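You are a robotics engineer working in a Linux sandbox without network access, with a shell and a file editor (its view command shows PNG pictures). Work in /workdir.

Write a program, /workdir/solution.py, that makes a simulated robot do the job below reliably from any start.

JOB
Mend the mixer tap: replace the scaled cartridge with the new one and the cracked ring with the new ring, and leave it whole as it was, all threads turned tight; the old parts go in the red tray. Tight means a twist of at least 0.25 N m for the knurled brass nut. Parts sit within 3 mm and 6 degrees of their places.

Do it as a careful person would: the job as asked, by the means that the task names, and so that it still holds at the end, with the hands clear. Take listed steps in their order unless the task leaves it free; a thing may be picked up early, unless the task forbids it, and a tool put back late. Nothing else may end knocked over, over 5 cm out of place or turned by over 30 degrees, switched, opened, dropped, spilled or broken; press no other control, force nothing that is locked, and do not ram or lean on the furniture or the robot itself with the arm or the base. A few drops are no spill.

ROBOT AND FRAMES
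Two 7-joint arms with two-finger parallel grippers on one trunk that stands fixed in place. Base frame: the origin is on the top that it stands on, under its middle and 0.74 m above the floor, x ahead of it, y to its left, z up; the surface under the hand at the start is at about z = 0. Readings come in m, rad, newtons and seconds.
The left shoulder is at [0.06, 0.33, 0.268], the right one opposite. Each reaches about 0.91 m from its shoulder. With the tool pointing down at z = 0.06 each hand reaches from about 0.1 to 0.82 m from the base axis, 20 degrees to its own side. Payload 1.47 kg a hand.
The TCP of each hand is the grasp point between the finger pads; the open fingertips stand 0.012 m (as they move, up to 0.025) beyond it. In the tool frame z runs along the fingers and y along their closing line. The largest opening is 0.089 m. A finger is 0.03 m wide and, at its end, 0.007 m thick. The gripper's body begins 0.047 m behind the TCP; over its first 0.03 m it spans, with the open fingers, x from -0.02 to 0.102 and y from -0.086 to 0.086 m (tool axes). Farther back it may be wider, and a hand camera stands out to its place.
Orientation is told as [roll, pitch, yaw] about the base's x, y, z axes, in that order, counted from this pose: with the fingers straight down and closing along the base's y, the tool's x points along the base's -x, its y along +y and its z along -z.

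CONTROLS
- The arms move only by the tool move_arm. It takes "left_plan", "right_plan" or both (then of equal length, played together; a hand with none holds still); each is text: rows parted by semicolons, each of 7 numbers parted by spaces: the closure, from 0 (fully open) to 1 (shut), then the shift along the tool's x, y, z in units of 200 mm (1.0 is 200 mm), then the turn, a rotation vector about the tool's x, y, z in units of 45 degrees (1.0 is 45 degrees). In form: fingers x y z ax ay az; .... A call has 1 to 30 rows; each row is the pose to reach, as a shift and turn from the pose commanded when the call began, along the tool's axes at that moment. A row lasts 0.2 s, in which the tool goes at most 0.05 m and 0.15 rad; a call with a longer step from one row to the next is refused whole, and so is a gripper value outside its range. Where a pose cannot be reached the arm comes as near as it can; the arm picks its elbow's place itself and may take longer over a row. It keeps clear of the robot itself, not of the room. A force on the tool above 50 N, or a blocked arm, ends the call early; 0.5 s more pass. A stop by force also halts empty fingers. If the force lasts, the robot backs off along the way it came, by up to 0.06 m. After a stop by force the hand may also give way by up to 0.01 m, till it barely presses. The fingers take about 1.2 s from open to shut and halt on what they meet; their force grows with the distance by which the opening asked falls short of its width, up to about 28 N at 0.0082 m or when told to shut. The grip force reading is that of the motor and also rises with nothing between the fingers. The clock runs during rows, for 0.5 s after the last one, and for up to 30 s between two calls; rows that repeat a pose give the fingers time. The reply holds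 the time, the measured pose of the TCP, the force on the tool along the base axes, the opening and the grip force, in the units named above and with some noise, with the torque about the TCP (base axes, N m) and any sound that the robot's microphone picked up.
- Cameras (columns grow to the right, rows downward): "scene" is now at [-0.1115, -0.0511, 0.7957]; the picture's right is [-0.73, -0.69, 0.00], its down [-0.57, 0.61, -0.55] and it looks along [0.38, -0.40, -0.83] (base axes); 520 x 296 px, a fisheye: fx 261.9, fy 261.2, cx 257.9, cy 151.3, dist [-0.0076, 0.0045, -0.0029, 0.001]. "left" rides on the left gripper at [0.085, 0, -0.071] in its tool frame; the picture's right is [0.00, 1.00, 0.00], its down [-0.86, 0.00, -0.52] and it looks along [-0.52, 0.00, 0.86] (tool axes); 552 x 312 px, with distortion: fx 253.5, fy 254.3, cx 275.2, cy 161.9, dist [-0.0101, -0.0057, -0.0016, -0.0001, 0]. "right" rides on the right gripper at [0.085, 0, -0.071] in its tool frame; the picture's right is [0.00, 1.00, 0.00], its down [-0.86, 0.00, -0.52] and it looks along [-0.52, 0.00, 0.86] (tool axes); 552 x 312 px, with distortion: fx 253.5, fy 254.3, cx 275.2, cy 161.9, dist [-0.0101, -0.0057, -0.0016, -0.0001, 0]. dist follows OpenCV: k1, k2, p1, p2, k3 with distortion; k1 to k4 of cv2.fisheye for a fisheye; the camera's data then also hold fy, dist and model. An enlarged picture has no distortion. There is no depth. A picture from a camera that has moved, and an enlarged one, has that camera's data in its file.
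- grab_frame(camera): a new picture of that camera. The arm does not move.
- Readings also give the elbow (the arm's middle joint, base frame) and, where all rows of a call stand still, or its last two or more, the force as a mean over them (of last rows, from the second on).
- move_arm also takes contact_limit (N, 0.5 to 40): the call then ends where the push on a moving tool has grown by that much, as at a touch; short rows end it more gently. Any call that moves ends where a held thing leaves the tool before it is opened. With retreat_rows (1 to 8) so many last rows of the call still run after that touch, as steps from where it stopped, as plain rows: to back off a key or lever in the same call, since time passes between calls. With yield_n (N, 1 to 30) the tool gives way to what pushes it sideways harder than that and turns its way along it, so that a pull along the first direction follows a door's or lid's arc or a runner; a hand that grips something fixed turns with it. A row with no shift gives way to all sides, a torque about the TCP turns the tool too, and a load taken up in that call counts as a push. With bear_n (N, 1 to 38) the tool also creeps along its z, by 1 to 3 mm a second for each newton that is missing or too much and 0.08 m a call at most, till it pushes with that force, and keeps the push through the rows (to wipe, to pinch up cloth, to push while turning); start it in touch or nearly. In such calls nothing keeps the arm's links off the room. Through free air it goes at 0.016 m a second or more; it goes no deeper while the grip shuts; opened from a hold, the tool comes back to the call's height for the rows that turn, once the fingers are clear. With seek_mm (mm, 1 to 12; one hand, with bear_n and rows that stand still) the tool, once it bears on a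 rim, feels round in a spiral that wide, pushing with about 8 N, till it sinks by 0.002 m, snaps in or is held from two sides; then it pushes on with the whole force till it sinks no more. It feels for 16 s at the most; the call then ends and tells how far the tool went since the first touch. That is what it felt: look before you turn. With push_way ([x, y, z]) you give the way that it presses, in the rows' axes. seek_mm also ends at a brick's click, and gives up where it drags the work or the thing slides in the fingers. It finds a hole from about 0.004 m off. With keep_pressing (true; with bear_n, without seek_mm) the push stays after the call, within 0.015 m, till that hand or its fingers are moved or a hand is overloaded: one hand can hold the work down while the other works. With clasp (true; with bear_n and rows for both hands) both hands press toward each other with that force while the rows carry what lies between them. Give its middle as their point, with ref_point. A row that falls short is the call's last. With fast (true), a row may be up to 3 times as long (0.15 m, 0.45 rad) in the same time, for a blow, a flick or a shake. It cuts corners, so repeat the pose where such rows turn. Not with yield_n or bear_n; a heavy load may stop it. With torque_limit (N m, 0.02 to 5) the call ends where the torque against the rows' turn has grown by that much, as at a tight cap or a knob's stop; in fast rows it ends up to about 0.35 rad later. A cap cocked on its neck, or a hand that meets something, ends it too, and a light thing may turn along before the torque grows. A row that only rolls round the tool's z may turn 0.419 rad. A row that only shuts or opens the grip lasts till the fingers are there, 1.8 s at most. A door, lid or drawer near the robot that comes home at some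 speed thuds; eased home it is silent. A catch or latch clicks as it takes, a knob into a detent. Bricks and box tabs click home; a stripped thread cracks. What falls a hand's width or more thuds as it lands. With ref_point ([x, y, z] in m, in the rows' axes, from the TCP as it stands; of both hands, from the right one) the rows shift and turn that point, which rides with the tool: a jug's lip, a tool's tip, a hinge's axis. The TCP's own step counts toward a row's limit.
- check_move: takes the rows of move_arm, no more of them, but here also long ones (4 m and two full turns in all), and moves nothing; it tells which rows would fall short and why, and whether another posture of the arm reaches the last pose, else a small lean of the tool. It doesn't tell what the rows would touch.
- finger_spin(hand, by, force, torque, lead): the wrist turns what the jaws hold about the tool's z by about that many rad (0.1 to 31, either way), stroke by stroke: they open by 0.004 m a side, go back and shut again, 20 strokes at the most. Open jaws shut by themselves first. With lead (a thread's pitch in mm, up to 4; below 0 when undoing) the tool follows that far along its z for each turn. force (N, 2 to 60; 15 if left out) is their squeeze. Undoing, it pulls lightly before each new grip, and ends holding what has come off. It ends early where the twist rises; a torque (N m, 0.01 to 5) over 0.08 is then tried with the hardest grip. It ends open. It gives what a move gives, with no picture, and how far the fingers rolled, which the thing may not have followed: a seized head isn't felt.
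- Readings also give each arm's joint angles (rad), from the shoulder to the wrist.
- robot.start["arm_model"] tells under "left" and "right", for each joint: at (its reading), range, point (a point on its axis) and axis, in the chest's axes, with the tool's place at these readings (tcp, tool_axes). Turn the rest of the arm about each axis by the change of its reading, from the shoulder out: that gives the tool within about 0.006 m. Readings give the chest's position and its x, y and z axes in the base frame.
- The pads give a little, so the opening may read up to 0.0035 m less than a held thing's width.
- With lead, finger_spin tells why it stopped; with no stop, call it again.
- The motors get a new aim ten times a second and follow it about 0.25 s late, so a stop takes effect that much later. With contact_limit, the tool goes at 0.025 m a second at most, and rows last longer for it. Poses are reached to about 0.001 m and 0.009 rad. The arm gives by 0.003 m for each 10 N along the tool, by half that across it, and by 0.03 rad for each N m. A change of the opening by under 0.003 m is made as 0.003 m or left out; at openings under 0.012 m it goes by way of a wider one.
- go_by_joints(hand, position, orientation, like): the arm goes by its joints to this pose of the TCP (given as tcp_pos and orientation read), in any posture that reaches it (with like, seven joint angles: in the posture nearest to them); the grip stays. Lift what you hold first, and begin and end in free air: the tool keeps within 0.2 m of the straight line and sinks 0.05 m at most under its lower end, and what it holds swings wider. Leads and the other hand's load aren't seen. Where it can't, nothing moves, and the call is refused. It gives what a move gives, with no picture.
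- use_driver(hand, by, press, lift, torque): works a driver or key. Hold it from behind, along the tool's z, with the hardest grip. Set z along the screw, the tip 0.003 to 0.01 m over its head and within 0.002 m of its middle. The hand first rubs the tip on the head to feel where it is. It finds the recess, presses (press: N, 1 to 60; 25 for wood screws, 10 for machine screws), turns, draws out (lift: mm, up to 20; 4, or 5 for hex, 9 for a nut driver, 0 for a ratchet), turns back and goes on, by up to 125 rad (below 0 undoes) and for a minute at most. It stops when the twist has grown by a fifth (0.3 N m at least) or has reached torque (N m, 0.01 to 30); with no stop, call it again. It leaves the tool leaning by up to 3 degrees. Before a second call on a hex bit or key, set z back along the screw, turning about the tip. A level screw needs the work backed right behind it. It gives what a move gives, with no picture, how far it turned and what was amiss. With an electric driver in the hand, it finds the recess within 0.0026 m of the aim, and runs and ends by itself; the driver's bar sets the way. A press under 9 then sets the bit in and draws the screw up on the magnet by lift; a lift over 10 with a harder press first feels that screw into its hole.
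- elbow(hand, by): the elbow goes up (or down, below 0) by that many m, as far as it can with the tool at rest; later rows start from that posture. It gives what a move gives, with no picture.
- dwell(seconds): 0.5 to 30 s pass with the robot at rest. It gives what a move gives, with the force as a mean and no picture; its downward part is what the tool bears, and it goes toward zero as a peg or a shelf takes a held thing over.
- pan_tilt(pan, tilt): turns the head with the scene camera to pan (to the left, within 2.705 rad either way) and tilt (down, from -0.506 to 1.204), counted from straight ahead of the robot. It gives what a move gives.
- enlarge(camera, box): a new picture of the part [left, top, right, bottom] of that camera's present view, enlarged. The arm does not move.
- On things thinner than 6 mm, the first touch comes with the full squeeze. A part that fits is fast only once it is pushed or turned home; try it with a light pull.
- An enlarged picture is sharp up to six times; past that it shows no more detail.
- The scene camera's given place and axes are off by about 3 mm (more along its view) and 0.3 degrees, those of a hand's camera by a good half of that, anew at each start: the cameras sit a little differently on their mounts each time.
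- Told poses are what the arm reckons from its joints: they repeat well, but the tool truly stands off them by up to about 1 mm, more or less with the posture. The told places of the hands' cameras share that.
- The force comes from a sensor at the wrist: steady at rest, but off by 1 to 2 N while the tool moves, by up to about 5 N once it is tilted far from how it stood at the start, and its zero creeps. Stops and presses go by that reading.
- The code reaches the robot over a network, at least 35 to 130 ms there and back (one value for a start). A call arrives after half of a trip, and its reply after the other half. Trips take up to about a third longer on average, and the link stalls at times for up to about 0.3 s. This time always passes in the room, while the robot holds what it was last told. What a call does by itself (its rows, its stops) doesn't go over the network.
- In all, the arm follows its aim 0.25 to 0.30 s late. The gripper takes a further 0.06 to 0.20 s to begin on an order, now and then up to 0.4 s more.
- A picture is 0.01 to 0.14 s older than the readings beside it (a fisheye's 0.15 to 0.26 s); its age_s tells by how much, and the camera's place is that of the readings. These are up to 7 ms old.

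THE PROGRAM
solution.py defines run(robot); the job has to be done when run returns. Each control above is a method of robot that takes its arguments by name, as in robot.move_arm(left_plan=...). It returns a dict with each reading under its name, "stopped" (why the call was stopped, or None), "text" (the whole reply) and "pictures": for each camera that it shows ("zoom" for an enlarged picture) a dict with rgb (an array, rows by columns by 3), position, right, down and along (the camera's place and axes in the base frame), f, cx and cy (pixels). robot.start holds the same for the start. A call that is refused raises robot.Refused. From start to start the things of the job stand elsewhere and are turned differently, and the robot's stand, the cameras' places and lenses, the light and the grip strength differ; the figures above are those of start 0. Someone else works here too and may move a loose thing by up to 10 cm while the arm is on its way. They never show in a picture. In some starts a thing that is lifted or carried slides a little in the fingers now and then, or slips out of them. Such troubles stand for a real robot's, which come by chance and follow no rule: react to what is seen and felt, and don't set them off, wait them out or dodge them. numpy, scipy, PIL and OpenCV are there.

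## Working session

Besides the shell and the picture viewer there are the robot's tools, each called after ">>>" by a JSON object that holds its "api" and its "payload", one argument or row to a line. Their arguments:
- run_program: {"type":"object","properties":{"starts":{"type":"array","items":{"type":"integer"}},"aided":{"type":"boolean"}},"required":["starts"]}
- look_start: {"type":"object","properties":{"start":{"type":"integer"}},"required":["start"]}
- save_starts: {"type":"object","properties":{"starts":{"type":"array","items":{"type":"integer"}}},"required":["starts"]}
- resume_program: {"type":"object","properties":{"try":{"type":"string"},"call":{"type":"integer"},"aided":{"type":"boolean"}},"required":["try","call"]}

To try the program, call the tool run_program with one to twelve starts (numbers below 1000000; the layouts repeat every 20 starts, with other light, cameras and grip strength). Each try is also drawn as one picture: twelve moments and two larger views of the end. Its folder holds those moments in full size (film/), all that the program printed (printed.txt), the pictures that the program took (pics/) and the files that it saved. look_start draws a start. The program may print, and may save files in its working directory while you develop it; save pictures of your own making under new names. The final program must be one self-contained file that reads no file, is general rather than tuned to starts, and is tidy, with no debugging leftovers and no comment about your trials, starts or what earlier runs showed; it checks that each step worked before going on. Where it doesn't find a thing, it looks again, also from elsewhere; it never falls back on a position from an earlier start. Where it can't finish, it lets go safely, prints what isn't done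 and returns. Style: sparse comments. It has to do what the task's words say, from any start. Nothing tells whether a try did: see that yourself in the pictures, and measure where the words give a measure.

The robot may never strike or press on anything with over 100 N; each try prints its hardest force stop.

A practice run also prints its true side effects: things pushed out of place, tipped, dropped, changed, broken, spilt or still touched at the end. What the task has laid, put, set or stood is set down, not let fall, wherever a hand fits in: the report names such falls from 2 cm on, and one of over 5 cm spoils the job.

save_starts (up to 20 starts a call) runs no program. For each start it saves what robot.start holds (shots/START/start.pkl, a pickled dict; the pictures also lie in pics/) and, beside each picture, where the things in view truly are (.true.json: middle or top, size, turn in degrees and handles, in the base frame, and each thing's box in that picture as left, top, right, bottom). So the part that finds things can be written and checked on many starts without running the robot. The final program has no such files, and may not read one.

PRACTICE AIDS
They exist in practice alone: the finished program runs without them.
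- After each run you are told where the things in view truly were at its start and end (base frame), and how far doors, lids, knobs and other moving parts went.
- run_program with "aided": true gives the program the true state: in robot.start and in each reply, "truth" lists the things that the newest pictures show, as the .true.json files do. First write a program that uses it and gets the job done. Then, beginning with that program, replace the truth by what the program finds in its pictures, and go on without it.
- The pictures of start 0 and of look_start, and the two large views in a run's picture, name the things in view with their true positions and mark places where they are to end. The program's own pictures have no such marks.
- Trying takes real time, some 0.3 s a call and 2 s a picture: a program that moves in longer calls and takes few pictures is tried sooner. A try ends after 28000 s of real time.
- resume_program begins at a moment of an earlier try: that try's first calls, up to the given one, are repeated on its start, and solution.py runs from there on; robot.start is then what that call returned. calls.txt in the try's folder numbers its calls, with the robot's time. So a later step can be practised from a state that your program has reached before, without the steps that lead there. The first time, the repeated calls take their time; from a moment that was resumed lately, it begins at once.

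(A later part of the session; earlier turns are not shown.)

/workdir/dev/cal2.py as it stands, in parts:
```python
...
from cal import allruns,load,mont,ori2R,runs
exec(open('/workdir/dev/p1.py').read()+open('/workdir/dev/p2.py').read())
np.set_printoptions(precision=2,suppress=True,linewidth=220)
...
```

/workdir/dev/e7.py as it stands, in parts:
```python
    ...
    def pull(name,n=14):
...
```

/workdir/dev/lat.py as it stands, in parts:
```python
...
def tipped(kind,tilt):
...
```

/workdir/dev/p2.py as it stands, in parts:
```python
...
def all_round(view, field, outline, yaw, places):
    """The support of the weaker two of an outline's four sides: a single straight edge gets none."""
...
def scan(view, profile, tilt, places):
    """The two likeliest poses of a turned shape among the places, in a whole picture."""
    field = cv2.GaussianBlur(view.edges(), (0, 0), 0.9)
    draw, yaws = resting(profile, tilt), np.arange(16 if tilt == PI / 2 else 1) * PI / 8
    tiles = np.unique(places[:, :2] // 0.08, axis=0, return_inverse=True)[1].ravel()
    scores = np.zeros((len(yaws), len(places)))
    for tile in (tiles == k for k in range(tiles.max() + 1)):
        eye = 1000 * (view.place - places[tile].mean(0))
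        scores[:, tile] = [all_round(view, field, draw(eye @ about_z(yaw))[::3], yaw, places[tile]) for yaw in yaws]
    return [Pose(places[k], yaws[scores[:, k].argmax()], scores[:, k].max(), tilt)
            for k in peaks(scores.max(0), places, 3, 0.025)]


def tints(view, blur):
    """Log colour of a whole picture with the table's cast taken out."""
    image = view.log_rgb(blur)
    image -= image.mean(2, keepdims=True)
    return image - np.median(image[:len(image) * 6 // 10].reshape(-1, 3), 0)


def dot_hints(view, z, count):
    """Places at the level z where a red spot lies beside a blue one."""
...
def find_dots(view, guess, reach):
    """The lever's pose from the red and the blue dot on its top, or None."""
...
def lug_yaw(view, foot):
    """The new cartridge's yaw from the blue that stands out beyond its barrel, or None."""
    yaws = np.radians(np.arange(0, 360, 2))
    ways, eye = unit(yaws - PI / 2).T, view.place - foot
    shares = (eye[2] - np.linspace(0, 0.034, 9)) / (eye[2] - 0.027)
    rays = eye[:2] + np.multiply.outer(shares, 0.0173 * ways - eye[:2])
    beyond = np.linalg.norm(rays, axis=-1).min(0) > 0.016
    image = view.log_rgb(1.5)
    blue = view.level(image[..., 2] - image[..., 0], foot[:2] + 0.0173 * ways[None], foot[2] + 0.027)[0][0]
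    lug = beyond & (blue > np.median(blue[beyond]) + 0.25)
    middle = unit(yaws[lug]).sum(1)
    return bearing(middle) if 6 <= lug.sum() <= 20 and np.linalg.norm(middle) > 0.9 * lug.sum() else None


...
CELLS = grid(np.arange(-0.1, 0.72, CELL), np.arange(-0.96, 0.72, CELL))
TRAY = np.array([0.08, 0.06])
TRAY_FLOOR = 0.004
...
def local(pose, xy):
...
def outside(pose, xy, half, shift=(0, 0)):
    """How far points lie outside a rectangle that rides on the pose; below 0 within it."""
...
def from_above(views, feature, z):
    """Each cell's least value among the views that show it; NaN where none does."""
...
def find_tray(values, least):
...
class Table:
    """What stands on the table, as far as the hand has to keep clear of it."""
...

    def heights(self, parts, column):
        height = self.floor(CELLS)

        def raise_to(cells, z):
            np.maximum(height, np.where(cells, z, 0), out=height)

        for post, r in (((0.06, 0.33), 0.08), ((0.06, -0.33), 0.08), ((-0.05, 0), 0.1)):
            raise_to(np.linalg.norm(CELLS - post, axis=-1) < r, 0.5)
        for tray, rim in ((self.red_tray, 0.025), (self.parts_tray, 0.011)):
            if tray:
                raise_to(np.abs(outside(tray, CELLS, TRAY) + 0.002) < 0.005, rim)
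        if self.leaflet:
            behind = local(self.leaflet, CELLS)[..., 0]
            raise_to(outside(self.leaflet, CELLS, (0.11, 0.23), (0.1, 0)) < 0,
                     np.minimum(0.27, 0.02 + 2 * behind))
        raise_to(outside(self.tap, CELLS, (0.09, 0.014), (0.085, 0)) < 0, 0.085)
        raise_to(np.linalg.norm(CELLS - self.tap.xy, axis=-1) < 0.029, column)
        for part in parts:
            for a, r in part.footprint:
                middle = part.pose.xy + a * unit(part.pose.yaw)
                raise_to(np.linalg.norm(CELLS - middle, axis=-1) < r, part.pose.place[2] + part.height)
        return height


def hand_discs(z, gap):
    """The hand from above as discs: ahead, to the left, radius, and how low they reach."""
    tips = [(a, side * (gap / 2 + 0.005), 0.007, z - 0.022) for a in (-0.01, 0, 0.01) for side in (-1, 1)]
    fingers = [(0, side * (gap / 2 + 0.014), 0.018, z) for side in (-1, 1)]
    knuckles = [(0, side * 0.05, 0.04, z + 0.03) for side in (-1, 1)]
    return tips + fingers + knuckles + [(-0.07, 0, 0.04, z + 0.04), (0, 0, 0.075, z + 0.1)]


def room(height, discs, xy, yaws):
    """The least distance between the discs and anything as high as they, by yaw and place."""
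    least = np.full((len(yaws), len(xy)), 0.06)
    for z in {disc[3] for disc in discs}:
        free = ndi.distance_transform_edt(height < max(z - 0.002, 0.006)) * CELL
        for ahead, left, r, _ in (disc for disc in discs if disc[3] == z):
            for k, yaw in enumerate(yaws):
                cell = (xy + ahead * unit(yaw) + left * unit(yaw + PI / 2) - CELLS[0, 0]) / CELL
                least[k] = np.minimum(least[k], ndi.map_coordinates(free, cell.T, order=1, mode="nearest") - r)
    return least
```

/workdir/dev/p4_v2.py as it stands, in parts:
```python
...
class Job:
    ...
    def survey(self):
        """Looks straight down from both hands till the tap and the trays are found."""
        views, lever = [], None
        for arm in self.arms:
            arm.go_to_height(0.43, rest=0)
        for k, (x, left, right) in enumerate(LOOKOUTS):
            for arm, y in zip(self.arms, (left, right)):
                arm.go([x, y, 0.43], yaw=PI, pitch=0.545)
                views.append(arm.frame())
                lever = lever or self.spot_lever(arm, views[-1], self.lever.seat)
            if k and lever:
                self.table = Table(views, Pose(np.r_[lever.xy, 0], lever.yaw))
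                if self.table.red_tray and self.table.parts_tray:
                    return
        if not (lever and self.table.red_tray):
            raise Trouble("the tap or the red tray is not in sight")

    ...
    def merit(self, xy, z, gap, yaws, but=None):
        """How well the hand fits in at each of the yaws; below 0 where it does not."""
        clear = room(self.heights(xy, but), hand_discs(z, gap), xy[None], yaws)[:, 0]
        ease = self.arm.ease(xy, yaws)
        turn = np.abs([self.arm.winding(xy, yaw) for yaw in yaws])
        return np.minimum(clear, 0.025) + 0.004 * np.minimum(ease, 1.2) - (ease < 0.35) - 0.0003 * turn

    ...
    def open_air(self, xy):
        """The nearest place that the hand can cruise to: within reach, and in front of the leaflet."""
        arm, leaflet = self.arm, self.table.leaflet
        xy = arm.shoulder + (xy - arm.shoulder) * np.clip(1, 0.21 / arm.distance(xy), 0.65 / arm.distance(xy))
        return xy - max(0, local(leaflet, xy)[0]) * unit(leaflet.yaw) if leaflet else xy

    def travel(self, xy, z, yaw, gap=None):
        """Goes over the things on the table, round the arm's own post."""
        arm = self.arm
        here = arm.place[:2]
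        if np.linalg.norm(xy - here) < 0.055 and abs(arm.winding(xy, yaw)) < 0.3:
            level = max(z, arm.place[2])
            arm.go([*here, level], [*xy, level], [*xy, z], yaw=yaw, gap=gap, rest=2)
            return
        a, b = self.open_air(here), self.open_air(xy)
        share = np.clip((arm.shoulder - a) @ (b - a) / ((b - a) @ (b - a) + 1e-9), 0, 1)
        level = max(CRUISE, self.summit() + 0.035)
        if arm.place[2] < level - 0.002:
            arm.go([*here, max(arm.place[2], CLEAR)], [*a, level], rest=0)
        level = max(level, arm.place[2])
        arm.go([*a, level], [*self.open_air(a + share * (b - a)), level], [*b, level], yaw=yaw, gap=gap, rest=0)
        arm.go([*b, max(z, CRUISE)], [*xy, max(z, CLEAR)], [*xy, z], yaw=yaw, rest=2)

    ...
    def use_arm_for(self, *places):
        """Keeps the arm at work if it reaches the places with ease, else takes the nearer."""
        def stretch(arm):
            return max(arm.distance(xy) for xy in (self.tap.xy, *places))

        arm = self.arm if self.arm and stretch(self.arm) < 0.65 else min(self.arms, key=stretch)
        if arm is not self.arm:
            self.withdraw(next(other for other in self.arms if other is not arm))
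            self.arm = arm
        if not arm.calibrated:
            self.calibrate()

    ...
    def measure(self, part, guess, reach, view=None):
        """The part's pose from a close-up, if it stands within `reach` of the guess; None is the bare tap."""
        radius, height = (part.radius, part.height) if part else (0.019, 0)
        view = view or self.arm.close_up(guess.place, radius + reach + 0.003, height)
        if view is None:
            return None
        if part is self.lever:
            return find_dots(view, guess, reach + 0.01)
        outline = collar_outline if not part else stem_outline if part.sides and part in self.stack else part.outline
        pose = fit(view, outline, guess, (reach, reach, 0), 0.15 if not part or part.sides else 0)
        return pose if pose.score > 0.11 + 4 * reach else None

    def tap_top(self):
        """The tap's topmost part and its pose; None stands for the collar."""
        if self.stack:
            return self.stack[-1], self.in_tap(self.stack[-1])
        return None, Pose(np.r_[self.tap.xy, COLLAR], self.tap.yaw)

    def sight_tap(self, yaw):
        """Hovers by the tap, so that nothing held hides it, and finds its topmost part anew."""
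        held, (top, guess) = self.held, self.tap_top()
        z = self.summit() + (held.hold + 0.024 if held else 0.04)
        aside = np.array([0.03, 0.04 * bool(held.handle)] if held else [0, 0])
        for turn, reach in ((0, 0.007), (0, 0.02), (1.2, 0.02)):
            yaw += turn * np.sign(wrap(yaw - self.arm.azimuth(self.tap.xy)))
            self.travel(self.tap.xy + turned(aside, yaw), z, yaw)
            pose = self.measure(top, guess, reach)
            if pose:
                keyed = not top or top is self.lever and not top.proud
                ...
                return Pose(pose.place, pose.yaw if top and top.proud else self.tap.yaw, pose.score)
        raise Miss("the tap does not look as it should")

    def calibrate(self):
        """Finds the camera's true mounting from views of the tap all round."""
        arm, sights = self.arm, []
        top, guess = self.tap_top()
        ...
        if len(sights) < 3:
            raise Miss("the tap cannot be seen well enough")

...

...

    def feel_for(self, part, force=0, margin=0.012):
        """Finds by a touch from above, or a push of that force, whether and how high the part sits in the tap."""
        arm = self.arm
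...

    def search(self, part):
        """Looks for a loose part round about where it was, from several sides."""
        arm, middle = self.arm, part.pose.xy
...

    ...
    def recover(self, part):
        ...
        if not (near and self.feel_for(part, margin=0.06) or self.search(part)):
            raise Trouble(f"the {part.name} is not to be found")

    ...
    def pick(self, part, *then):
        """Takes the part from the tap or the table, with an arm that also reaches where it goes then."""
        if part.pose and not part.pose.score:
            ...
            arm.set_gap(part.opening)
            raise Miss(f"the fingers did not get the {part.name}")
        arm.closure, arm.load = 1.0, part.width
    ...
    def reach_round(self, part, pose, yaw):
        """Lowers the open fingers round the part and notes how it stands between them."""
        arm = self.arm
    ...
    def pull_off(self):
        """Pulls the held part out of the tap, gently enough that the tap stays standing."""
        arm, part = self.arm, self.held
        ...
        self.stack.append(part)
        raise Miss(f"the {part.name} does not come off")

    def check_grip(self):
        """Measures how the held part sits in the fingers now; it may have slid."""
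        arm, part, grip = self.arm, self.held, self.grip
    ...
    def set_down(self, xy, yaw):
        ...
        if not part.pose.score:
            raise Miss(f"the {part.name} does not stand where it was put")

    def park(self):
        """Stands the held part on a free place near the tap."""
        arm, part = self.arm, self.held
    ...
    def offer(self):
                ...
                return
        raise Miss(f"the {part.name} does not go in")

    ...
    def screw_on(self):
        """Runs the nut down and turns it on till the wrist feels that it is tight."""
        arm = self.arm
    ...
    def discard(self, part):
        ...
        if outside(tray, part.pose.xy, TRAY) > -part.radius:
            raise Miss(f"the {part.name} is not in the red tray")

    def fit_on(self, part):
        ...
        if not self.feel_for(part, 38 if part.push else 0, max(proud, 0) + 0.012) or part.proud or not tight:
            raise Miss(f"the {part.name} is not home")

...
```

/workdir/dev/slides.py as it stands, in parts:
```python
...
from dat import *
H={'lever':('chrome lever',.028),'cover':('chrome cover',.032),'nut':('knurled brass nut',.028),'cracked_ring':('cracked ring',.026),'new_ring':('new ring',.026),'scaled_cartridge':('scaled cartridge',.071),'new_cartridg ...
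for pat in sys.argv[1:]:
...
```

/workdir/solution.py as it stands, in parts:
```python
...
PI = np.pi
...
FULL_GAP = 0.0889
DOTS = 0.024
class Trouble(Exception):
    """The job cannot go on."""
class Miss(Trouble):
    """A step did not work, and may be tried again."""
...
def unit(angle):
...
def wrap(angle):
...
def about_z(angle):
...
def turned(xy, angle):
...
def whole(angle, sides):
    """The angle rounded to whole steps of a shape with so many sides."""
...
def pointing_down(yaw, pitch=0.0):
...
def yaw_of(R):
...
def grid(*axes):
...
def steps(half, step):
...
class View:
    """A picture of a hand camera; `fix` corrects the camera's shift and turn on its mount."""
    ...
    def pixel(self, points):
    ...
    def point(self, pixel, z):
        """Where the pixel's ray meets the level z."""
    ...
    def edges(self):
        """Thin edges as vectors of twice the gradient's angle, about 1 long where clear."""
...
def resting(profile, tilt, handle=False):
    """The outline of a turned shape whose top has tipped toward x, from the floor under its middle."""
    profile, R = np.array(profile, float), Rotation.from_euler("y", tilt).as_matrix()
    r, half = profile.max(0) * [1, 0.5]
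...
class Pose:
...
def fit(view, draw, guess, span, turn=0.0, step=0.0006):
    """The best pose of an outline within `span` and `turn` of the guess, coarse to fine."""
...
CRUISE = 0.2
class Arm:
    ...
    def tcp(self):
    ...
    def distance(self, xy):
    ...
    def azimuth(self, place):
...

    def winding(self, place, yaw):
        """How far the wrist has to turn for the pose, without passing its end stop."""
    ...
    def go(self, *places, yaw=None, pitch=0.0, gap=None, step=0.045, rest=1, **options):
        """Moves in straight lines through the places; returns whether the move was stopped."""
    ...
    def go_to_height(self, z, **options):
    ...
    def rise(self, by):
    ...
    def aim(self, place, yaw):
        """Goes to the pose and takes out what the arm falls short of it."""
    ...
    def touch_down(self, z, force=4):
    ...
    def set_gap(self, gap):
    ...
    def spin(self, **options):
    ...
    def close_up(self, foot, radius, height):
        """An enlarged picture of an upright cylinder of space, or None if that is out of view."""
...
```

```bash
cd /workdir && cp dev/p4.py dev/p4_v3.py && python3 - <<'E'
import re
def sub(path, old, new):
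    s=open(path).read(); assert s.count(old)==1,(path,old[:60],s.count(old)); open(path,'w').write(s.replace(old,new))
p1,p2,p3,p4=['/workdir/dev/p%d.py'%k for k in (1,2,3,4)]
sub(p1,'''    """The outline of a turned shape whose top has tipped toward x, from the floor under its middle."""
    profile, R = np.array(profile, float), Rotation.from_euler("y", tilt).as_matrix()''','''    """The outline of a turned shape whose top has tipped toward -x, from the floor under its middle."""
    profile, R = np.array(profile, float), Rotation.from_euler("y", -tilt).as_matrix()''')
sub(p2,'''    """The two likeliest poses of a turned shape among the places, in a whole picture."""
    field = cv2.GaussianBlur(view.edges(), (0, 0), 0.9)
    draw, yaws = resting(profile, tilt), np.arange(16 if tilt == PI / 2 else 1) * PI / 8
''','''    """The likeliest poses of a turned shape among the places, in a whole picture."""
    field = cv2.GaussianBlur(view.edges(), (0, 0), 0.9)
    draw, yaws = resting(profile, tilt), np.linspace(0, 2 * PI, 1 + int(31 * np.sin(tilt)), endpoint=False)
''')
sub(p2,'''def tints(view, blur):''','''def judge(view, profile, guess, reach, handle):
    """A guess of scan, refined and scored in a close-up."""
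    turn = PI if handle else 0.25 * bool(guess.tilt % PI)
    pose = fit(view, resting(profile, guess.tilt, handle), guess, (reach, reach, 0), turn, step=0.0015)
    outline = resting(profile, pose.tilt)(1000 * (view.place - pose.place) @ about_z(pose.yaw))
    field = 1.5 * cv2.GaussianBlur(view.edges(), (0, 0), 1.2)
    pose.score = all_round(view, field, outline, pose.yaw, pose.place[None])[0]
    return pose


def tints(view, blur):''')
s=open(p2).read()
a=s.index('def hand_discs');b=s.index('def room')
s=s[:a]+'''def hand_discs(z, gap, pitch=0.0):
    """The hand from above as discs: ahead, to the left, radius, and how low they reach."""
    discs = [(-0.07, 0, 0.04, 0.04), (0, 0, 0.075, 0.1)]
    for side in (-1, 1):
        discs += [(a, side * (gap / 2 + 0.005), 0.007, -0.022) for a in (-0.01, 0, 0.01)]
        discs += [(0, side * (gap / 2 + 0.014), 0.018, 0), (0, side * 0.05, 0.04, 0.03)]
    if pitch:
        discs += [(0, 0, 0.07, 0.2), (0, 0, 0.1, 0.3)]
    c, s = np.cos(pitch), np.sin(pitch)
    return [(c * ahead + s * back, left, r, z + c * back - s * ahead - r * abs(s)) for ahead, left, r, back in discs]


'''+s[b:]
open(p2,'w').write(s)
sub(p3,'''    def winding(self, place, yaw):''','''    def strained(self, xy, yaw, pitch):
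        """Whether the pitched tool puts the wrist too near the shoulder or too far from it."""
        wrist = xy + 0.25 * np.sin(pitch) * np.moveaxis(unit(yaw), 0, -1)
        return (np.abs(self.distance(wrist) - 0.44) > 0.17) & (pitch != 0)

    def winding(self, place, yaw):''')
E
cat > dev/p4.py <<'E'


# ---------------------------------------------------------------- the job

@dataclass(eq=False)
class Part:
    name: str
    outline: Callable
    profile: tuple          # (r, z) in mm, from its foot round to its top
    tilts: tuple            # how it may come to rest, in groups that look alike
    radius: float
    height: float
    width: float            # where the fingers take it
    hold: float             # the TCP's height over its foot in the grip
    crown: float            # where fingertips meet it from above, over its foot
    seat: float             # its foot's height in the tap ...
    entry: float            # ... where it may first meet the tap
    guided: float           # ... and from where the tap guides it
    push: float = 0.0       # the force that the grip can push it on with, if it is a push fit
    sides: int = 0          # how many ways the fingers can take it; 0 if round
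    handle: tuple = ()
    pose: Pose = None       # where it stands when loose; a score of 0 means somewhere near there
    proud: float = 0.0      # how far over its seat it stands when in the tap

    @property
    def footprint(self):
        return [(0, self.radius), *self.handle]

    @property
    def opening(self):
        return self.width + (0.016 if self.height < 0.01 else 0.022)


LYING, LEANING = PI / 2, 0.4
CUP_TILTS = (0, PI), (LYING,), (LEANING, PI - LEANING)


def lever():
    return Part("lever", lever_outline, ((5.5, 0), (19, 0), (19, 22), (0, 24)), ((0,), (PI,)),
                radius=0.019, height=0.028, width=0.038, hold=0.028, crown=0.0215,
                seat=0.133, entry=0.144, guided=0.141, push=15, sides=2,
                handle=((0.035, 0.012), (0.055, 0.012), (0.078, 0.012)))


def cover():
    return Part("cover", cover_outline, ((23.5, 0), (27, 0), (26.3, 31), (9, 36)), CUP_TILTS,
                radius=0.027, height=0.036, width=0.054, hold=0.032, crown=0.036,
                seat=0.095, entry=0.124, guided=0.105, push=8)


def nut():
    return Part("nut", nut_outline, ((20, 0), (23, 0), (23, 26), (11, 26)), CUP_TILTS,
                radius=0.023, height=0.026, width=0.046, hold=0.028, crown=0.026,
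                seat=0.098, entry=0.12, guided=0.108)


def ring(name):
    return Part(name, ring_outline, ((11, 0), (17, 0), (17, 8), (11, 8)), ((0,), (LEANING,)),
                radius=0.017, height=0.008, width=0.034, hold=0.026, crown=0.008,
                seat=0.112, entry=0.122, guided=0.116)


def cartridge(name):
    profile = (0, 0), (15, 0), (15, 34), (10, 34), (10, 44), (5.3, 44), (5.3, 66), (0, 66)
    return Part(name, cartridge_outline, profile, ((0,), (LYING,)),
                radius=0.019, height=0.066, width=0.009, hold=0.071, crown=0.066,
                seat=0.078, entry=0.107, guided=0.102, push=30, sides=4)


ALL_YAWS = np.arange(24) * PI / 12
LOOKOUTS = ((0.42, 0.22, -0.36), (0.24, 0.14, -0.22), (0.33, 0.4, -0.55), (0.35, 0.1, -0.2))
COLLAR = 0.107
HOVER = 0.115
CLEAR = 0.17
HIGH = 0.26
FINGERTIP = 0.025
SLANT = 0.65
CONVINCING = 0.22
TIGHT = 0.33


class Job:
    def __init__(self, robot):
        self.robot, self.arms = robot, (Arm(robot, "left"), Arm(robot, "right"))
        self.lever, self.cover, self.nut = lever(), cover(), nut()
        self.old_ring, self.new_ring = ring("cracked ring"), ring("new ring")
        self.old_cartridge, self.new_cartridge = cartridge("scaled cartridge"), cartridge("new cartridge")
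        self.stack = [self.old_cartridge, self.old_ring, self.nut, self.cover, self.lever]
        self.parts = self.stack + [self.new_cartridge, self.new_ring]
        self.steps = [(step, part) for step, parts in (
            (self.find_spare, (self.new_cartridge, self.new_ring)),
            (self.put_aside, (self.lever, self.cover, self.nut)),
            (self.discard, (self.old_ring, self.old_cartridge)),
            (self.fit_on, (self.new_cartridge, self.new_ring, self.nut, self.cover, self.lever))) for part in parts]
        self.arm = self.table = self.held = self.grip = self.bias = None

    @property
    def tap(self):
        return self.table.tap

    def in_tap(self, part):
        return Pose(np.r_[self.tap.xy, part.seat + part.proud], self.tap.yaw)

    def summit(self):
        return max([COLLAR] + [part.seat + part.proud + part.height for part in self.stack])

    def standing(self):
        return [part for part in self.parts if part.pose and part.pose.score]

    def lose(self, part, xy):
        """Notes that the part has to be looked for, from that place on."""
        self.stack = [other for other in self.stack if other is not part]
        self.held, part.pose, part.proud = None, Pose(np.r_[xy, 0]), 0.0

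    # ---- getting about

    def survey(self):
        """Looks straight down from both hands till the tap and the trays are found."""
        views, top = [], None
        for arm in self.arms:
            arm.go_to_height(0.43, rest=0)
        for k, (x, left, right) in enumerate(LOOKOUTS):
            for arm, y in zip(self.arms, (left, right)):
                arm.go([x, y, 0.43], yaw=PI, pitch=0.545)
                views.append(arm.frame())
                top = top or self.spot_lever(arm, views[-1], self.lever.seat)
            if k and top:
                self.table = Table(views, Pose(np.r_[top.xy, 0], top.yaw))
                if self.table.red_tray and self.table.parts_tray:
                    return
        if not (top and self.table.red_tray):
            raise Trouble("the tap or the red tray is not in sight")

    def heights(self, xy=None, but=None):
        at_tap = xy is not None and np.linalg.norm(xy - self.tap.xy) < 0.02
        return self.table.heights([part for part in self.standing() if part is not but],
                                  0.097 if at_tap else self.summit())

    def merit(self, xy, z, gap, yaws, but=None, pitch=0.0):
        """How well the hand fits in at each of the yaws; below 0 where it does not."""
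        arm = self.arm
        clear = room(self.heights(xy, but), hand_discs(z, gap, pitch), xy[None], yaws)[:, 0]
        ease, turn = arm.ease(xy, yaws), np.abs([arm.winding(xy, yaw) for yaw in yaws])
        unfit = (ease < 0.35) | arm.strained(xy, yaws, pitch)
        return np.minimum(clear, 0.025) + 0.004 * np.minimum(ease, 1.2) - 0.0003 * turn - unfit

    def best_yaw(self, xy, z, gap):
        return ALL_YAWS[self.merit(xy, z, gap, ALL_YAWS).argmax()]

    def free_place(self, discs, pitches=()):
        """A place near the tap and a yaw that leave room for the discs, with the tool at these pitches."""
        arm, table, yaws = self.arm, self.table, ALL_YAWS[::2]
        places = CELLS[::3, ::3].reshape(-1, 2)
        places = places[(np.abs(arm.distance(places) - 0.42) < 0.17) & (places[:, 0] > 0.1)]
        places = places[table.before_leaflet(places) > 0.03]
        height = np.maximum(self.heights(), 0.025 * (table.taken | (table.floor(CELLS) > 0)))
        merit = np.minimum(room(height, discs, places, yaws), 0.022)
        merit -= 0.03 * np.linalg.norm(places - self.tap.xy, axis=1)
        merit -= 0.0007 * np.abs([arm.winding(places, yaw) for yaw in yaws])
        merit -= arm.ease(places, yaws[:, None]) < (1.4 if pitches else 0.8)
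        merit -= sum(arm.strained(places, yaws[:, None], pitch) for pitch in pitches)
        i, j = np.unravel_index(merit.argmax(), merit.shape)
        return places[j], yaws[i]

    def open_air(self, xy):
        """The nearest place that the hand can cruise to: within reach, and in front of the leaflet."""
        arm, leaflet = self.arm, self.table.leaflet
        xy = arm.shoulder + (xy - arm.shoulder) * np.clip(1, 0.21 / arm.distance(xy), 0.65 / arm.distance(xy))
        return xy + min(0, self.table.before_leaflet(xy)) * unit(leaflet.yaw) if leaflet else xy

    def travel(self, xy, z, yaw, gap=None):
        """Goes over the things on the table, round the arm's own post."""
        arm = self.arm
        here = arm.place[:2]
        if np.linalg.norm(xy - here) < 0.055 and abs(arm.winding(xy, yaw)) < 0.3:
            level = max(z, arm.place[2])
            arm.go([*here, level], [*xy, level], [*xy, z], yaw=yaw, gap=gap, rest=2)
            return
        a, b = self.open_air(here), self.open_air(xy)
        share = np.clip((arm.shoulder - a) @ (b - a) / ((b - a) @ (b - a) + 1e-9), 0, 1)
        level = max(CRUISE, self.summit() + 0.035)
        if arm.place[2] < level - 0.002:
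            arm.go([*here, max(arm.place[2], CLEAR)], [*a, level], rest=0)
        level = max(level, arm.place[2])
        arm.go([*a, level], [*self.open_air(a + share * (b - a)), level], [*b, level], yaw=yaw, gap=gap, rest=0)
        arm.go([*b, max(z, CRUISE)], [*xy, max(z, CLEAR)], [*xy, z], yaw=yaw, rest=2)

    def withdraw(self, arm):
        xy, z = arm.place[:2], arm.place[2]
        inward = arm.shoulder + min(0.6, arm.distance(xy)) * unit(arm.azimuth(xy))
        if z < 0.33:
            arm.go([*xy, max(z, CRUISE)], [*inward, 0.33], rest=0)
        arm.go([0.3, 0.52 * arm.side, 0.42], yaw=PI)

    def use_arm_for(self, *places):
        """Keeps the arm at work if it reaches the places with ease, else takes the nearer."""
        def stretch(arm):
            return max(arm.distance(xy) for xy in (self.tap.xy, *places))

        arm = self.arm if self.arm and stretch(self.arm) < 0.65 else min(self.arms, key=stretch)
        if arm is not self.arm:
            self.withdraw(next(other for other in self.arms if other is not arm))
            self.arm = arm
        if not arm.calibrated:
            self.calibrate()

    # ---- seeing and feeling

    def spot_lever(self, arm, view, z):
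        for xy in dot_hints(view, z + DOTS, 3):
            guess = Pose(np.r_[xy, z])
            near = arm.close_up(guess.place, 0.03, 0.03)
            pose = near and find_dots(near, guess, 0.03)
            if pose:
                return pose
        return None

    def measure(self, part, guess, reach, view=None):
        """The part's pose from a close-up, if it stands within `reach` of the guess; None is the bare tap."""
        radius, height = (part.radius, part.height) if part else (0.019, 0)
        view = view or self.arm.close_up(guess.place, radius + reach + 0.003, height)
        if view is None:
            return None
        if part is self.lever:
            return find_dots(view, guess, reach + 0.01)
        outline = collar_outline if not part else stem_outline if part.sides and part in self.stack else part.outline
        pose = fit(view, outline, guess, (reach, reach, 0), 0.15 if not part or part.sides else 0)
        return pose if pose.score > 0.11 + 4 * reach else None

    def tap_top(self):
        """The tap's topmost part and its pose; None stands for the collar."""
        if self.stack:
            return self.stack[-1], self.in_tap(self.stack[-1])
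        return None, Pose(np.r_[self.tap.xy, COLLAR], self.tap.yaw)

    def sight_plate(self, reach):
        """Finds the tap by its base plate; it may have been turned or pushed."""
        middle = self.tap.xy + 0.04 * unit(self.tap.yaw)
        yaw = self.best_yaw(middle, 0.25, FULL_GAP)
        self.travel(self.open_air(middle + 0.03 * unit(yaw)), 0.25, yaw, None if self.held else FULL_GAP)
        pose = fit(self.arm.frame(), plate_outline, self.tap, (reach, reach, 0), 0.5, step=0.003)
        if pose.score > 0.16:
            self.table.tap = pose

    def sight_tap(self, yaw):
        """Hovers by the tap, so that nothing held hides it, and finds its topmost part anew."""
        held = self.held
        z = self.summit() + (held.hold + 0.024 if held else 0.04)
        aside = np.array([0.03, 0.04 * bool(held.handle)] if held else [0, 0])
        for turn, reach in ((0, 0.007), (0, 0.02), (1.2, 0.01)):
            yaw += turn * np.sign(wrap(yaw - self.arm.azimuth(self.tap.xy)))
            if turn:
                self.sight_plate(0.11)
            self.travel(self.tap.xy + turned(aside, yaw), z, yaw, None if held else FULL_GAP)
            top, guess = self.tap_top()
            pose = self.measure(top, guess, reach)
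            if pose and top and top.proud:
                return pose
            if pose:
                keyed = not top or top is self.lever
                self.table.tap = Pose(np.r_[pose.xy, 0], pose.yaw if keyed else self.tap.yaw)
                return Pose(pose.place, self.tap.yaw, pose.score)
        if top and top.proud:
            return guess
        raise Miss("the tap does not look as it should")

    def sight_red_tray(self, yaw):
        tray = self.table.red_tray
        self.travel(self.open_air(tray.xy - 0.02 * unit(yaw)), CRUISE, yaw, None if self.held else FULL_GAP)
        self.table.red_tray = find_tray(from_above([self.arm.frame()], redness, 0.02), 0.6) or tray
        return self.table.red_tray

    def calibrate(self):
        """Finds the camera's true mounting from views of the tap all round."""
        arm, sights = self.arm, []
        top, guess = self.tap_top()
        level = guess.place[2] + (DOTS if top is self.lever else top.crown if top else 0)
        turns = [0.6, 1.9, 3.2, 4.5, 5.7]
        if abs(arm.winding(self.tap.xy, arm.azimuth(self.tap.xy) + turns[0])) > PI:
            turns.reverse()
        for turn, z in zip(turns, (0.235, 0.2, 0.235, 0.2, 0.2)):
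            self.travel(self.tap.xy, z, arm.azimuth(self.tap.xy) + turn, FULL_GAP)
            view = arm.close_up(np.r_[self.tap.xy, level - 0.026], 0.042, 0.03)
            pose = view and self.measure(top, guess, 0.012, view)
            if pose:
                sights.append((view.picture, view.pixel([*pose.xy, level])))
        if len(sights) < 3:
            self.sight_plate(0.11)
            raise Miss("the tap cannot be seen well enough")

        def misfit(x):
            misses = [View(picture, x[:6]).point(pixel, level) - x[6:] for picture, pixel in sights]
            return np.r_[np.ravel(misses) / 0.0002, x[:3] / 0.002, x[3:6] / 0.003]

        x = least_squares(misfit, np.r_[arm.fix, self.tap.xy], x_scale=0.001).x
        arm.fix, arm.calibrated = x[:6], True
        self.table.tap = Pose(np.r_[x[6:], 0], self.tap.yaw)

    def feel_for(self, part, margin, force=0):
        """Finds by a touch from above, or a push of that force, whether and how high the part sits in the tap."""
        arm = self.arm
        seated = part.seat + part.crown + FINGERTIP
        near = np.linalg.norm(arm.place[:2] - self.tap.xy) < 0.02
        self.travel(self.tap.xy, seated + margin, arm.yaw if near else self.best_yaw(self.tap.xy, seated, 0))
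        arm.set_gap(0 if part.sides else 0.026)
        if arm.touch_down(seated - 0.005) and force and arm.tcp[2] > seated - 0.003:
            arm.go(rest=8, bear_n=force, yield_n=3)
        proud = arm.tcp[2] - seated
        arm.rise(0.02)
        if proud < -0.0025:
            return False
        part.pose, part.proud = None, proud if proud > 0.002 else 0.0
        self.stack.append(part)
        return True

    # ---- finding loose parts

    def search(self, part):
        """Looks for a loose part round about where it was, from several sides."""
        arm, middle = self.arm, part.pose.xy
        for k in range(8):
            turn = (PI, PI / 2, -PI / 2, 0.6)[k % 4]
            xy = middle + 0.2 * (k // 4) * unit(arm.azimuth(middle) + turn)
            lookout = self.open_air(xy)
            for tilts in part.tilts:
                self.travel(lookout, 0.235, arm.azimuth(lookout) + turn, FULL_GAP)
                guesses = self.candidates(part, tilts, xy)
                while guesses:
                    alike = [guess for guess in guesses if np.linalg.norm(guess.xy - guesses[0].xy) < 0.02]
                    guesses = [guess for guess in guesses if np.linalg.norm(guess.xy - guesses[0].xy) >= 0.02]
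                    pose = self.confirm(part, alike, turn)
                    if pose:
                        return pose
        raise Trouble(f"the {part.name} is not to be found")

    def examine(self, part, guess, reach):
        if part is self.lever and not guess.tilt:
            return self.measure(part, guess, 0.015) or Pose(guess.place)
        extent = 0.085 if part.handle else max(part.radius, part.height / 2) + 0.01
        view = self.arm.close_up(guess.place, extent, max(part.height, 2 * part.radius * np.sin(guess.tilt)))
        return judge(view, part.profile, guess, reach, bool(part.handle)) if view else Pose(guess.place)

    def candidates(self, part, tilts, xy):
        """Poses round xy that look like the part from where the hand is, the best first."""
        arm, view = self.arm, self.arm.frame()
        if part is self.lever and tilts == (0,):
            pose = self.spot_lever(arm, view, 0)
            return [Pose(np.r_[pose.xy, self.table.floor(pose.xy)], pose.yaw, pose.score)] if pose else []
        places = xy + grid(steps(0.17, 0.002), steps(0.17, 0.002)).reshape(-1, 2)
        places = places[self.table.before_leaflet(places) > -0.01]
        for known in [self.tap] + [other.pose for other in self.standing()]:
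            places = places[np.linalg.norm(places - known.xy, axis=1) > 0.028]
        if not len(places):
            return []
        places = np.c_[places, self.table.floor(places) * (LEANING not in tilts)]
        poses = [self.examine(part, guess, 0.005) for tilt in tilts for guess in scan(view, part.profile, tilt, places)]
        return sorted((pose for pose in poses if pose.score > CONVINCING), key=lambda pose: -pose.score)

    def confirm(self, part, guesses, turn):
        """Looks at a place from another side, where only the true one of the guesses still fits."""
        arm, xy = self.arm, self.open_air(guesses[0].xy)
        self.travel(xy, CRUISE, arm.azimuth(xy) + turn + 1.4 * np.sign(turn))
        poses = [self.examine(part, guess, 0.002) for guess in guesses]
        pose = poses[np.argmax([guess.score + 2 * pose.score for guess, pose in zip(guesses, poses)])]
        if pose.score < CONVINCING:
            return None
        return pose if pose.tilt or part.sides < 4 else self.orient(part, pose)

    def orient(self, part, guess):
        """Finds how a cartridge is turned; the new one from straight above, for its lug."""
        arm, yaw = self.arm, self.arm.yaw
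        if part is self.new_cartridge:
            self.travel(self.open_air(guess.xy + 0.085 * unit(yaw)), CRUISE, yaw)
        view = arm.close_up(guess.place, part.radius + 0.008, part.height)
        if not view or part is self.old_cartridge:
            return view and fit(view, cartridge_outline, guess, (0.003, 0.003, 0), PI / 4)
        pose = fit(view, shoulder_outline, guess, (0.004, 0.004, 0))
        pose.yaw = lug_yaw(view, pose.place)
        return None if pose.yaw is None else pose

    def locate(self, part):
        """Finds a part that is not where it was, in the tap or on the table, and there stands it free."""
        if not part.pose or part.pose.score:
            return
        self.use_arm_for(part.pose.xy)
        if np.linalg.norm(part.pose.xy - self.tap.xy) < 0.07 and self.feel_for(part, 0.06):
            return
        for _ in range(5):
            pose = self.search(part)
            self.use_arm_for(pose.xy)
            if not pose.tilt and self.grasp(part, pose)[1] > 0:
                part.pose = pose
                return
            self.lose(part, pose.xy)
            self.rescue(part, pose)
        raise Trouble(f"the {part.name} cannot be stood up")

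    def holds(self, part, pose):
        """Ways to take a part as it rests, the best first: place, yaw, pitch, and whether it is then tipped."""
        any_yaw = not (pose.tilt % PI or part.handle)
        half = part.height / 2 if pose.tilt == LYING else part.radius
        ways, merits = [], []
        for pitch in (-SLANT, 0.0, SLANT):
            for turn in ALL_YAWS[::2] if any_yaw else (0, PI):
                yaw, tips = pose.yaw + turn, pitch < 0 and pose.tilt in (LYING, PI) and (any_yaw or not turn)
                place = pose.place + [*tips * (half - 0.029) * unit(yaw), 0.03 if pitch else 0.026]
                merit = self.merit(place[:2], place[2], 2 * part.radius + 0.02, np.array([yaw]), part, pitch)[0]
                ways.append((place, yaw, pitch, tips))
                merits.append(merit + 0.03 * (tips and merit > 0.006))
        return [ways[k] for k in np.argsort(merits)[::-1]]

    def rescue(self, part, pose):
        """Takes a part that has fallen over or is hemmed in, and puts it in the open, tipped toward upright."""
        arm, gap = self.arm, 2 * part.radius + 0.02
        for place, yaw, pitch, tips in self.holds(part, pose)[:3]:
            back = pointing_down(yaw, pitch) @ [0, 0, -0.07]
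            self.travel((place + back)[:2], HIGH, yaw, gap)
            arm.go(arm.place, yaw=yaw, pitch=pitch)
            arm.go(place + back, place, step=0.01, contact_limit=5)
            if np.linalg.norm(arm.tcp - place) < 0.006:
                arm.set_gap(0)
                if arm.gap > 0.015:
                    break
                arm.set_gap(gap)
            arm.go(arm.place + back, [*(place + back)[:2], HIGH])
        else:
            return
        self.held, self.grip, arm.load = part, Pose(np.array([0, 0, -0.03])), arm.gap
        last = pitch + tips * (1.95 if part.handle else PI / 2)
        discs = hand_discs(0.03, gap, last) + hand_discs(0.03, gap, -SLANT) + [(0, 0, 0.04, 0)]
        xy, heading = self.free_place(discs + [(a, 0, 0.03, 0) for a in (-0.07, 0.07) if part.handle], (last, -SLANT))
        if not tips:
            heading += whole(yaw - pose.yaw, 2)
        arm.go([*(place + 0.4 * back)[:2], place[2] + 0.04], [*(place + 0.4 * back)[:2], HIGH], rest=0)
        arm.go([*xy, HIGH], yaw=heading, pitch=pitch, rest=0)
        arm.go([*xy, 0.09], yaw=heading, pitch=last)
        arm.touch_down(0.038 if last > 1 else 0.02, 3)
        arm.set_gap(gap)
        self.lose(part, xy)
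        away = arm.place + arm.R @ [0, 0, -0.1]
        arm.go(away, step=0.02, rest=0)
        arm.go([*away[:2], HIGH], rest=0)

    # ---- handling

    def grasp(self, part, pose):
        """The best yaw to take the part at, which also suits the tap, and how well the hand fits in."""
        turns = np.linspace(0, 2 * PI, part.sides or 24, endpoint=False)
        here = self.merit(pose.xy, pose.place[2] + part.hold, part.opening, pose.yaw + turns, part)
        there = self.merit(self.tap.xy, part.seat + part.hold, part.opening, self.tap.yaw + turns)
        merit = here + there - 0.1 * (here < 0)
        if part is self.new_cartridge:
            merit[1::2] += 0.01
        return pose.yaw + turns[merit.argmax()], here[merit.argmax()]

    def pick(self, part, *then):
        """Takes the part from the tap or the table, with an arm that also reaches where it goes then."""
        self.locate(part)
        place = part.pose or self.in_tap(part)
        self.use_arm_for(place.xy, *then)
        arm, yaw = self.arm, self.grasp(part, place)[0]
        if part in self.stack:
            pose = self.sight_tap(yaw)
        else:
            self.travel(place.xy, place.place[2] + HOVER, yaw, part.opening)
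            pose = self.measure(part, place, 0.008)
        if pose and part.sides:
            yaw = pose.yaw + whole(yaw - pose.yaw, part.sides)
        reached = pose and self.reach_round(part, pose, yaw)
        if reached and part is self.nut and part in self.stack:
            self.unscrew()
        elif reached:
            arm.set_gap(0)
        if not reached or abs(arm.gap - part.width) > 0.004:
            arm.set_gap(part.opening)
            if part.pose or part.proud:
                self.lose(part, place.xy)
            raise Miss(f"the fingers did not get the {part.name}")
        self.held, part.pose, arm.load = part, None, part.width
        if part in self.stack:
            self.pull_off()

    def reach_round(self, part, pose, yaw):
        """Lowers the open fingers round the part and notes how it stands between them."""
        arm = self.arm
        above = pose.place[2] + part.height + 0.035
        self.travel(pose.xy, above, yaw, part.opening)
        if np.linalg.norm(arm.tcp[:2] - pose.xy) > 0.0006:
            arm.aim([*pose.xy, above], yaw)
        if arm.touch_down(pose.place[2] + part.hold, 6):
            return False
        view = arm.close_up(pose.place, part.radius + 0.006, part.height)
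        pose = self.measure(part, pose, 0.003, view) or part.proud and pose
        if pose:
            frame = about_z(yaw_of(arm.axes))
            turn = whole(pose.yaw - yaw, 4) if part.sides == 4 else wrap(pose.yaw - yaw_of(arm.axes))
            self.grip = Pose((pose.place - arm.tcp) @ frame * [1, 0, 1], turn)
            free = pose if part in self.stack else fit(view, part.outline, pose, (0.003, 0.003, 0.003), step=0.0003)
            self.bias = (free.place - pose.place) @ frame
        return bool(pose)

    def unscrew(self):
        """Undoes the nut in long strokes till it follows a light pull."""
        arm = self.arm
        place, yaw = arm.place, arm.azimuth(arm.place) + 0.6
        for _ in range(9):
            arm.set_gap(self.nut.opening)
            arm.aim(place, yaw)
            arm.set_gap(0)
            if not arm.go(place + [0, 0, 0.0016], yaw=yaw + 5, torque_limit=0.5):
                place = place + [0, 0, 0.0016]
            arm.go(place + [0, 0, 0.003], rest=2)
            if arm.push > -3:
                return

    def pull_off(self):
        """Pulls the held part out of the tap, gently enough that the tap stays standing."""
        arm, part = self.arm, self.held
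        start, weight = arm.tcp[2], 2.5
        for _ in range(25):
            arm.go(arm.place + [0, 0, 0.002], rest=0)
            risen = arm.tcp[2] - start
            if risen > 0.003 and arm.push > -weight:
                self.stack, part.proud = [other for other in self.stack if other is not part], 0.0
                return
            if risen > 0.008 and arm.push < -22:
                break
        arm.go_to_height(start, step=0.003)
        self.let_go()
        if part not in self.stack:
            self.lose(part, self.tap.xy)
        raise Miss(f"the {part.name} does not come off")

    def check_grip(self):
        """Measures how the held part sits in the fingers now; it may have slid."""
        arm, part, grip = self.arm, self.held, self.grip
        yaw = yaw_of(arm.axes)
        guess = Pose(arm.tcp + about_z(yaw) @ grip.place, yaw + grip.yaw)
        view = arm.close_up(guess.place - [0, 0, 0.014], part.radius + 0.006, part.height + 0.02)
        pose = fit(view, part.outline, guess, (0.002, 0.002, 0), 0.25 if part.handle else 0)
        slid = fit(view, part.outline, Pose(guess.place - [0, 0, 0.006], pose.yaw), (0.004, 0.004, 0.012))
        slid.place = slid.place - about_z(yaw) @ self.bias
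        if abs(slid.place[2] - guess.place[2]) > 0.0012 and slid.score > 1.1 * pose.score:
            pose = slid
        if pose.score > 0.12:
            self.grip = Pose((pose.place - arm.tcp) @ about_z(yaw), wrap(pose.yaw - yaw))

    def foot(self):
        return self.arm.tcp + about_z(self.arm.yaw) @ self.grip.place

    def let_go(self):
        self.arm.set_gap(self.held.opening)
        self.held = None

    def set_down(self, xy, yaw):
        arm, part = self.arm, self.held
        floor = self.table.floor(xy)
        self.travel(xy, floor + part.hold + 0.028, yaw)
        self.check_grip()
        arm.touch_down(floor + 0.02, 3)
        guess = Pose(np.r_[self.foot()[:2], floor], yaw + self.grip.yaw)
        self.let_go()
        part.pose = guess
        arm.go_to_height(HOVER, rest=2)
        part.pose = self.measure(part, guess, 0.005) or guess
        if not part.pose.score:
            raise Miss(f"the {part.name} does not stand where it was put")

    def park(self):
        """Stands the held part on a free place near the tap."""
        part, ahead = self.held, np.cos(self.grip.yaw)
        discs = hand_discs(part.hold, part.opening) + [(a * ahead, 0, r, 0) for a, r in part.footprint]
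        self.set_down(*self.free_place(discs))
        if part is self.new_cartridge:
            self.lose(part, part.pose.xy)

    def offer(self):
        """Lowers the held part into the tap, turned as it was there, till the tap guides it."""
        arm, part = self.arm, self.held
        for _ in range(2):
            self.sight_tap(self.tap.yaw - self.grip.yaw)
            self.check_grip()
            yaw = self.tap.yaw - self.grip.yaw
            xy, hang = self.tap.xy - turned(self.grip.xy, yaw), -self.grip.place[2]
            self.travel(xy, arm.place[2], yaw)
            arm.aim([*xy, max(part.entry, self.summit()) + 0.005 + hang], yaw)
            arm.touch_down(part.seat + hang - 0.001)
            if self.foot()[2] > part.guided:
                self.check_grip()
            stuck = np.inf
            while part.guided < self.foot()[2] < stuck - 0.002:
                stuck = self.foot()[2]
                arm.go(rest=1, bear_n=9, seek_mm=3)
            if self.foot()[2] <= part.guided:
                self.table.tap = Pose(np.r_[self.foot()[:2], 0], self.tap.yaw)
                return
        raise Miss(f"the {part.name} does not go in")

    def push_in(self):
        arm, part = self.arm, self.held
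        yaw = arm.yaw
        arm.go(rest=12, bear_n=part.push, yield_n=3)
        for turn in (0.06, -0.06, 0.12, -0.12) if part is self.new_cartridge else ():
            if self.foot()[2] > part.seat + 0.003:
                arm.go(arm.place, yaw=yaw + turn, rest=6, bear_n=part.push, yield_n=3)

    def screw_on(self):
        """Runs the nut down and turns it on till the wrist feels that it is tight."""
        arm, part = self.arm, self.nut
        for _ in range(4):
            if arm.spin(by=30, lead=2, force=25, torque=0.1):
                break
        yaw = arm.azimuth(arm.place) + 3.5
        arm.go(arm.place, yaw=yaw, gap=part.opening, rest=2)
        pose = self.measure(part, self.in_tap(part), 0.007)
        if not pose:
            return False
        self.table.tap = Pose(pose.place * [1, 1, 0], self.tap.yaw)
        arm.aim(pose.place + [0, 0, part.hold], yaw)
        slack, twists = arm.twist, []
        arm.set_gap(0)
        while len(twists) < 40 and sum(twist > 0.36 for twist in twists) < 6 and max(twists, default=0) < 0.5:
            arm.go(arm.place, yaw=arm.yaw - 0.025)
            twists.append(arm.twist - slack)
        return max(twists) > TIGHT

    # ---- the steps

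    def find_spare(self, part):
        tray = self.table.parts_tray
        part.pose = part.pose or Pose(tray.place if tray else 2 * self.tap.place - self.table.red_tray.place)
        self.locate(part)

    def put_aside(self, part):
        self.pick(part)
        self.park()

    def discard(self, part):
        self.pick(part, self.table.red_tray.xy)
        arm, tray = self.arm, self.table.red_tray
        tray = self.sight_red_tray(self.best_yaw(tray.xy, TRAY_FLOOR + part.hold, part.opening))
        way = unit(tray.yaw) * np.sign(unit(tray.yaw) @ (arm.shoulder - tray.xy))
        xy = tray.xy + (0.042 if part.sides else -0.005) * way
        self.set_down(xy, self.best_yaw(xy, TRAY_FLOOR + part.hold, part.opening))
        if outside(self.sight_red_tray(arm.yaw), part.pose.xy, TRAY) > -part.radius:
            raise Miss(f"the {part.name} is not in the red tray")

    def fit_on(self, part):
        self.locate(part)
        if part in self.stack:
            self.put_aside(part)
        if part.sides:
            self.sight_plate(0.006)
        self.pick(part)
        self.offer()
        tight = part is not self.nut or self.screw_on()
        if part.push:
            self.push_in()
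        self.let_go()
        self.lose(part, self.tap.xy)
        if not self.feel_for(part, part.guided - part.seat + 0.005, 38 if part.push else 0) or part.proud or not tight:
            raise Miss(f"the {part.name} is not home")

    def persist(self, step, part):
        for tries_left in range(6, -1, -1):
            try:
                if self.held:
                    self.pull_off()
                    self.park()
                return step(part)
            except Miss as miss:
                if isinstance(miss, Slipped):
                    self.lose(part, self.arm.place[:2])
                    self.arm.set_gap(2 * part.radius + 0.02)
                if not tries_left:
                    raise

    def work(self):
        self.survey()
        while self.steps:
            self.persist(*self.steps[0])
            self.steps.pop(0)
        self.sight_tap(self.arm.yaw)
        self.withdraw(self.arm)
E
python3 - <<'E'
p2='/workdir/dev/p2.py'
s=open(p2).read()
s=s.replace('''    def heights(self, parts, column):''','''    def before_leaflet(self, xy):
        return -local(self.leaflet, xy)[..., 0] if self.leaflet else 1 + 0 * xy[..., 0]

    def heights(self, parts, column):''')
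s=s.replace('''            behind = local(self.leaflet, CELLS)[..., 0]
            raise_to(outside(self.leaflet, CELLS, (0.11, 0.23), (0.1, 0)) < 0,
                     np.minimum(0.27, 0.02 + 2 * behind))''','''            raise_to(outside(self.leaflet, CELLS, (0.11, 0.23), (0.1, 0)) < 0,
                     np.minimum(0.27, 0.02 - 2 * self.before_leaflet(CELLS)))''')
open(p2,'w').write(s)
E
dev/mk && wc -l solution.py
```

```text
1468 solution.py
```

```bash
cd /workdir && cut -c1-200 runs/020_start20/printed.txt | tail -22
```

```text
1.6 75 True 0.0206 [ 0.81  -1.401 -2.103  2.41  -0.347  1.075 -1.981] 0.2911 103.8
1.6 85 True 0.0473 [ 0.787 -1.484 -2.101  2.353 -0.257  1.201 -1.997] 0.267 110.6
3.1 -30 True 0.0279 [ 0.112  0.223 -0.428  2.443  0.103  1.021 -0.087] 0.543 126.4
54 Miss the left hand cannot reach [0.33 0.42 0.11]
3.141592653589793 70 the left hand cannot reach [0.33 0.42 0.11] nt angles: [0.056, -0.616, -0.445, 1.962, -0.257, 1.738, -0.36]
right_elbow: [-0.0691, -0.3598, 0.535]
left joints allow a turn about the tool's z of: [3.84, -2.443]
chest position: [-0.0, 0.0001, 0.2678]
chest axes: [[1.0, 0.0, 0.0], [0.0, 1.0, 0.0], [0.0, 0.0, 1.0]]
head pan, tilt: [-0.361, 1.201]
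55 Miss the left hand cannot reach [0.33 0.42 0.11]
3.141592653589793 85 the left hand cannot reach [0.33 0.42 0.11] nt angles: [0.056, -0.616, -0.445, 1.962, -0.257, 1.738, -0.36]
right_elbow: [-0.0691, -0.3598, 0.535]
left joints allow a turn about the tool's z of: [3.84, -2.443]
chest position: [-0.0, 0.0001, 0.2678]
chest axes: [[1.0, 0.0, 0.0], [0.0, 1.0, 0.0], [0.0, 0.0, 1.0]]
head pan, tilt: [-0.361, 1.201]
-1.3 -30 True 0.0279 [ 0.635 -0.258 -1.264  2.892  0.719  0.424  0.901] 0.5551 144.1
-1.3 70 True 0.0319 [-0.014  0.585  0.239  2.232 -0.756  1.546  3.   ] 0.484 153.9
-1.3 85 True 0.0573 [ 0.075  0.735  0.206  2.091 -0.754  1.815  3.021] 0.4508 160.4
finished
real 187 sim 164.9 calls 68
```

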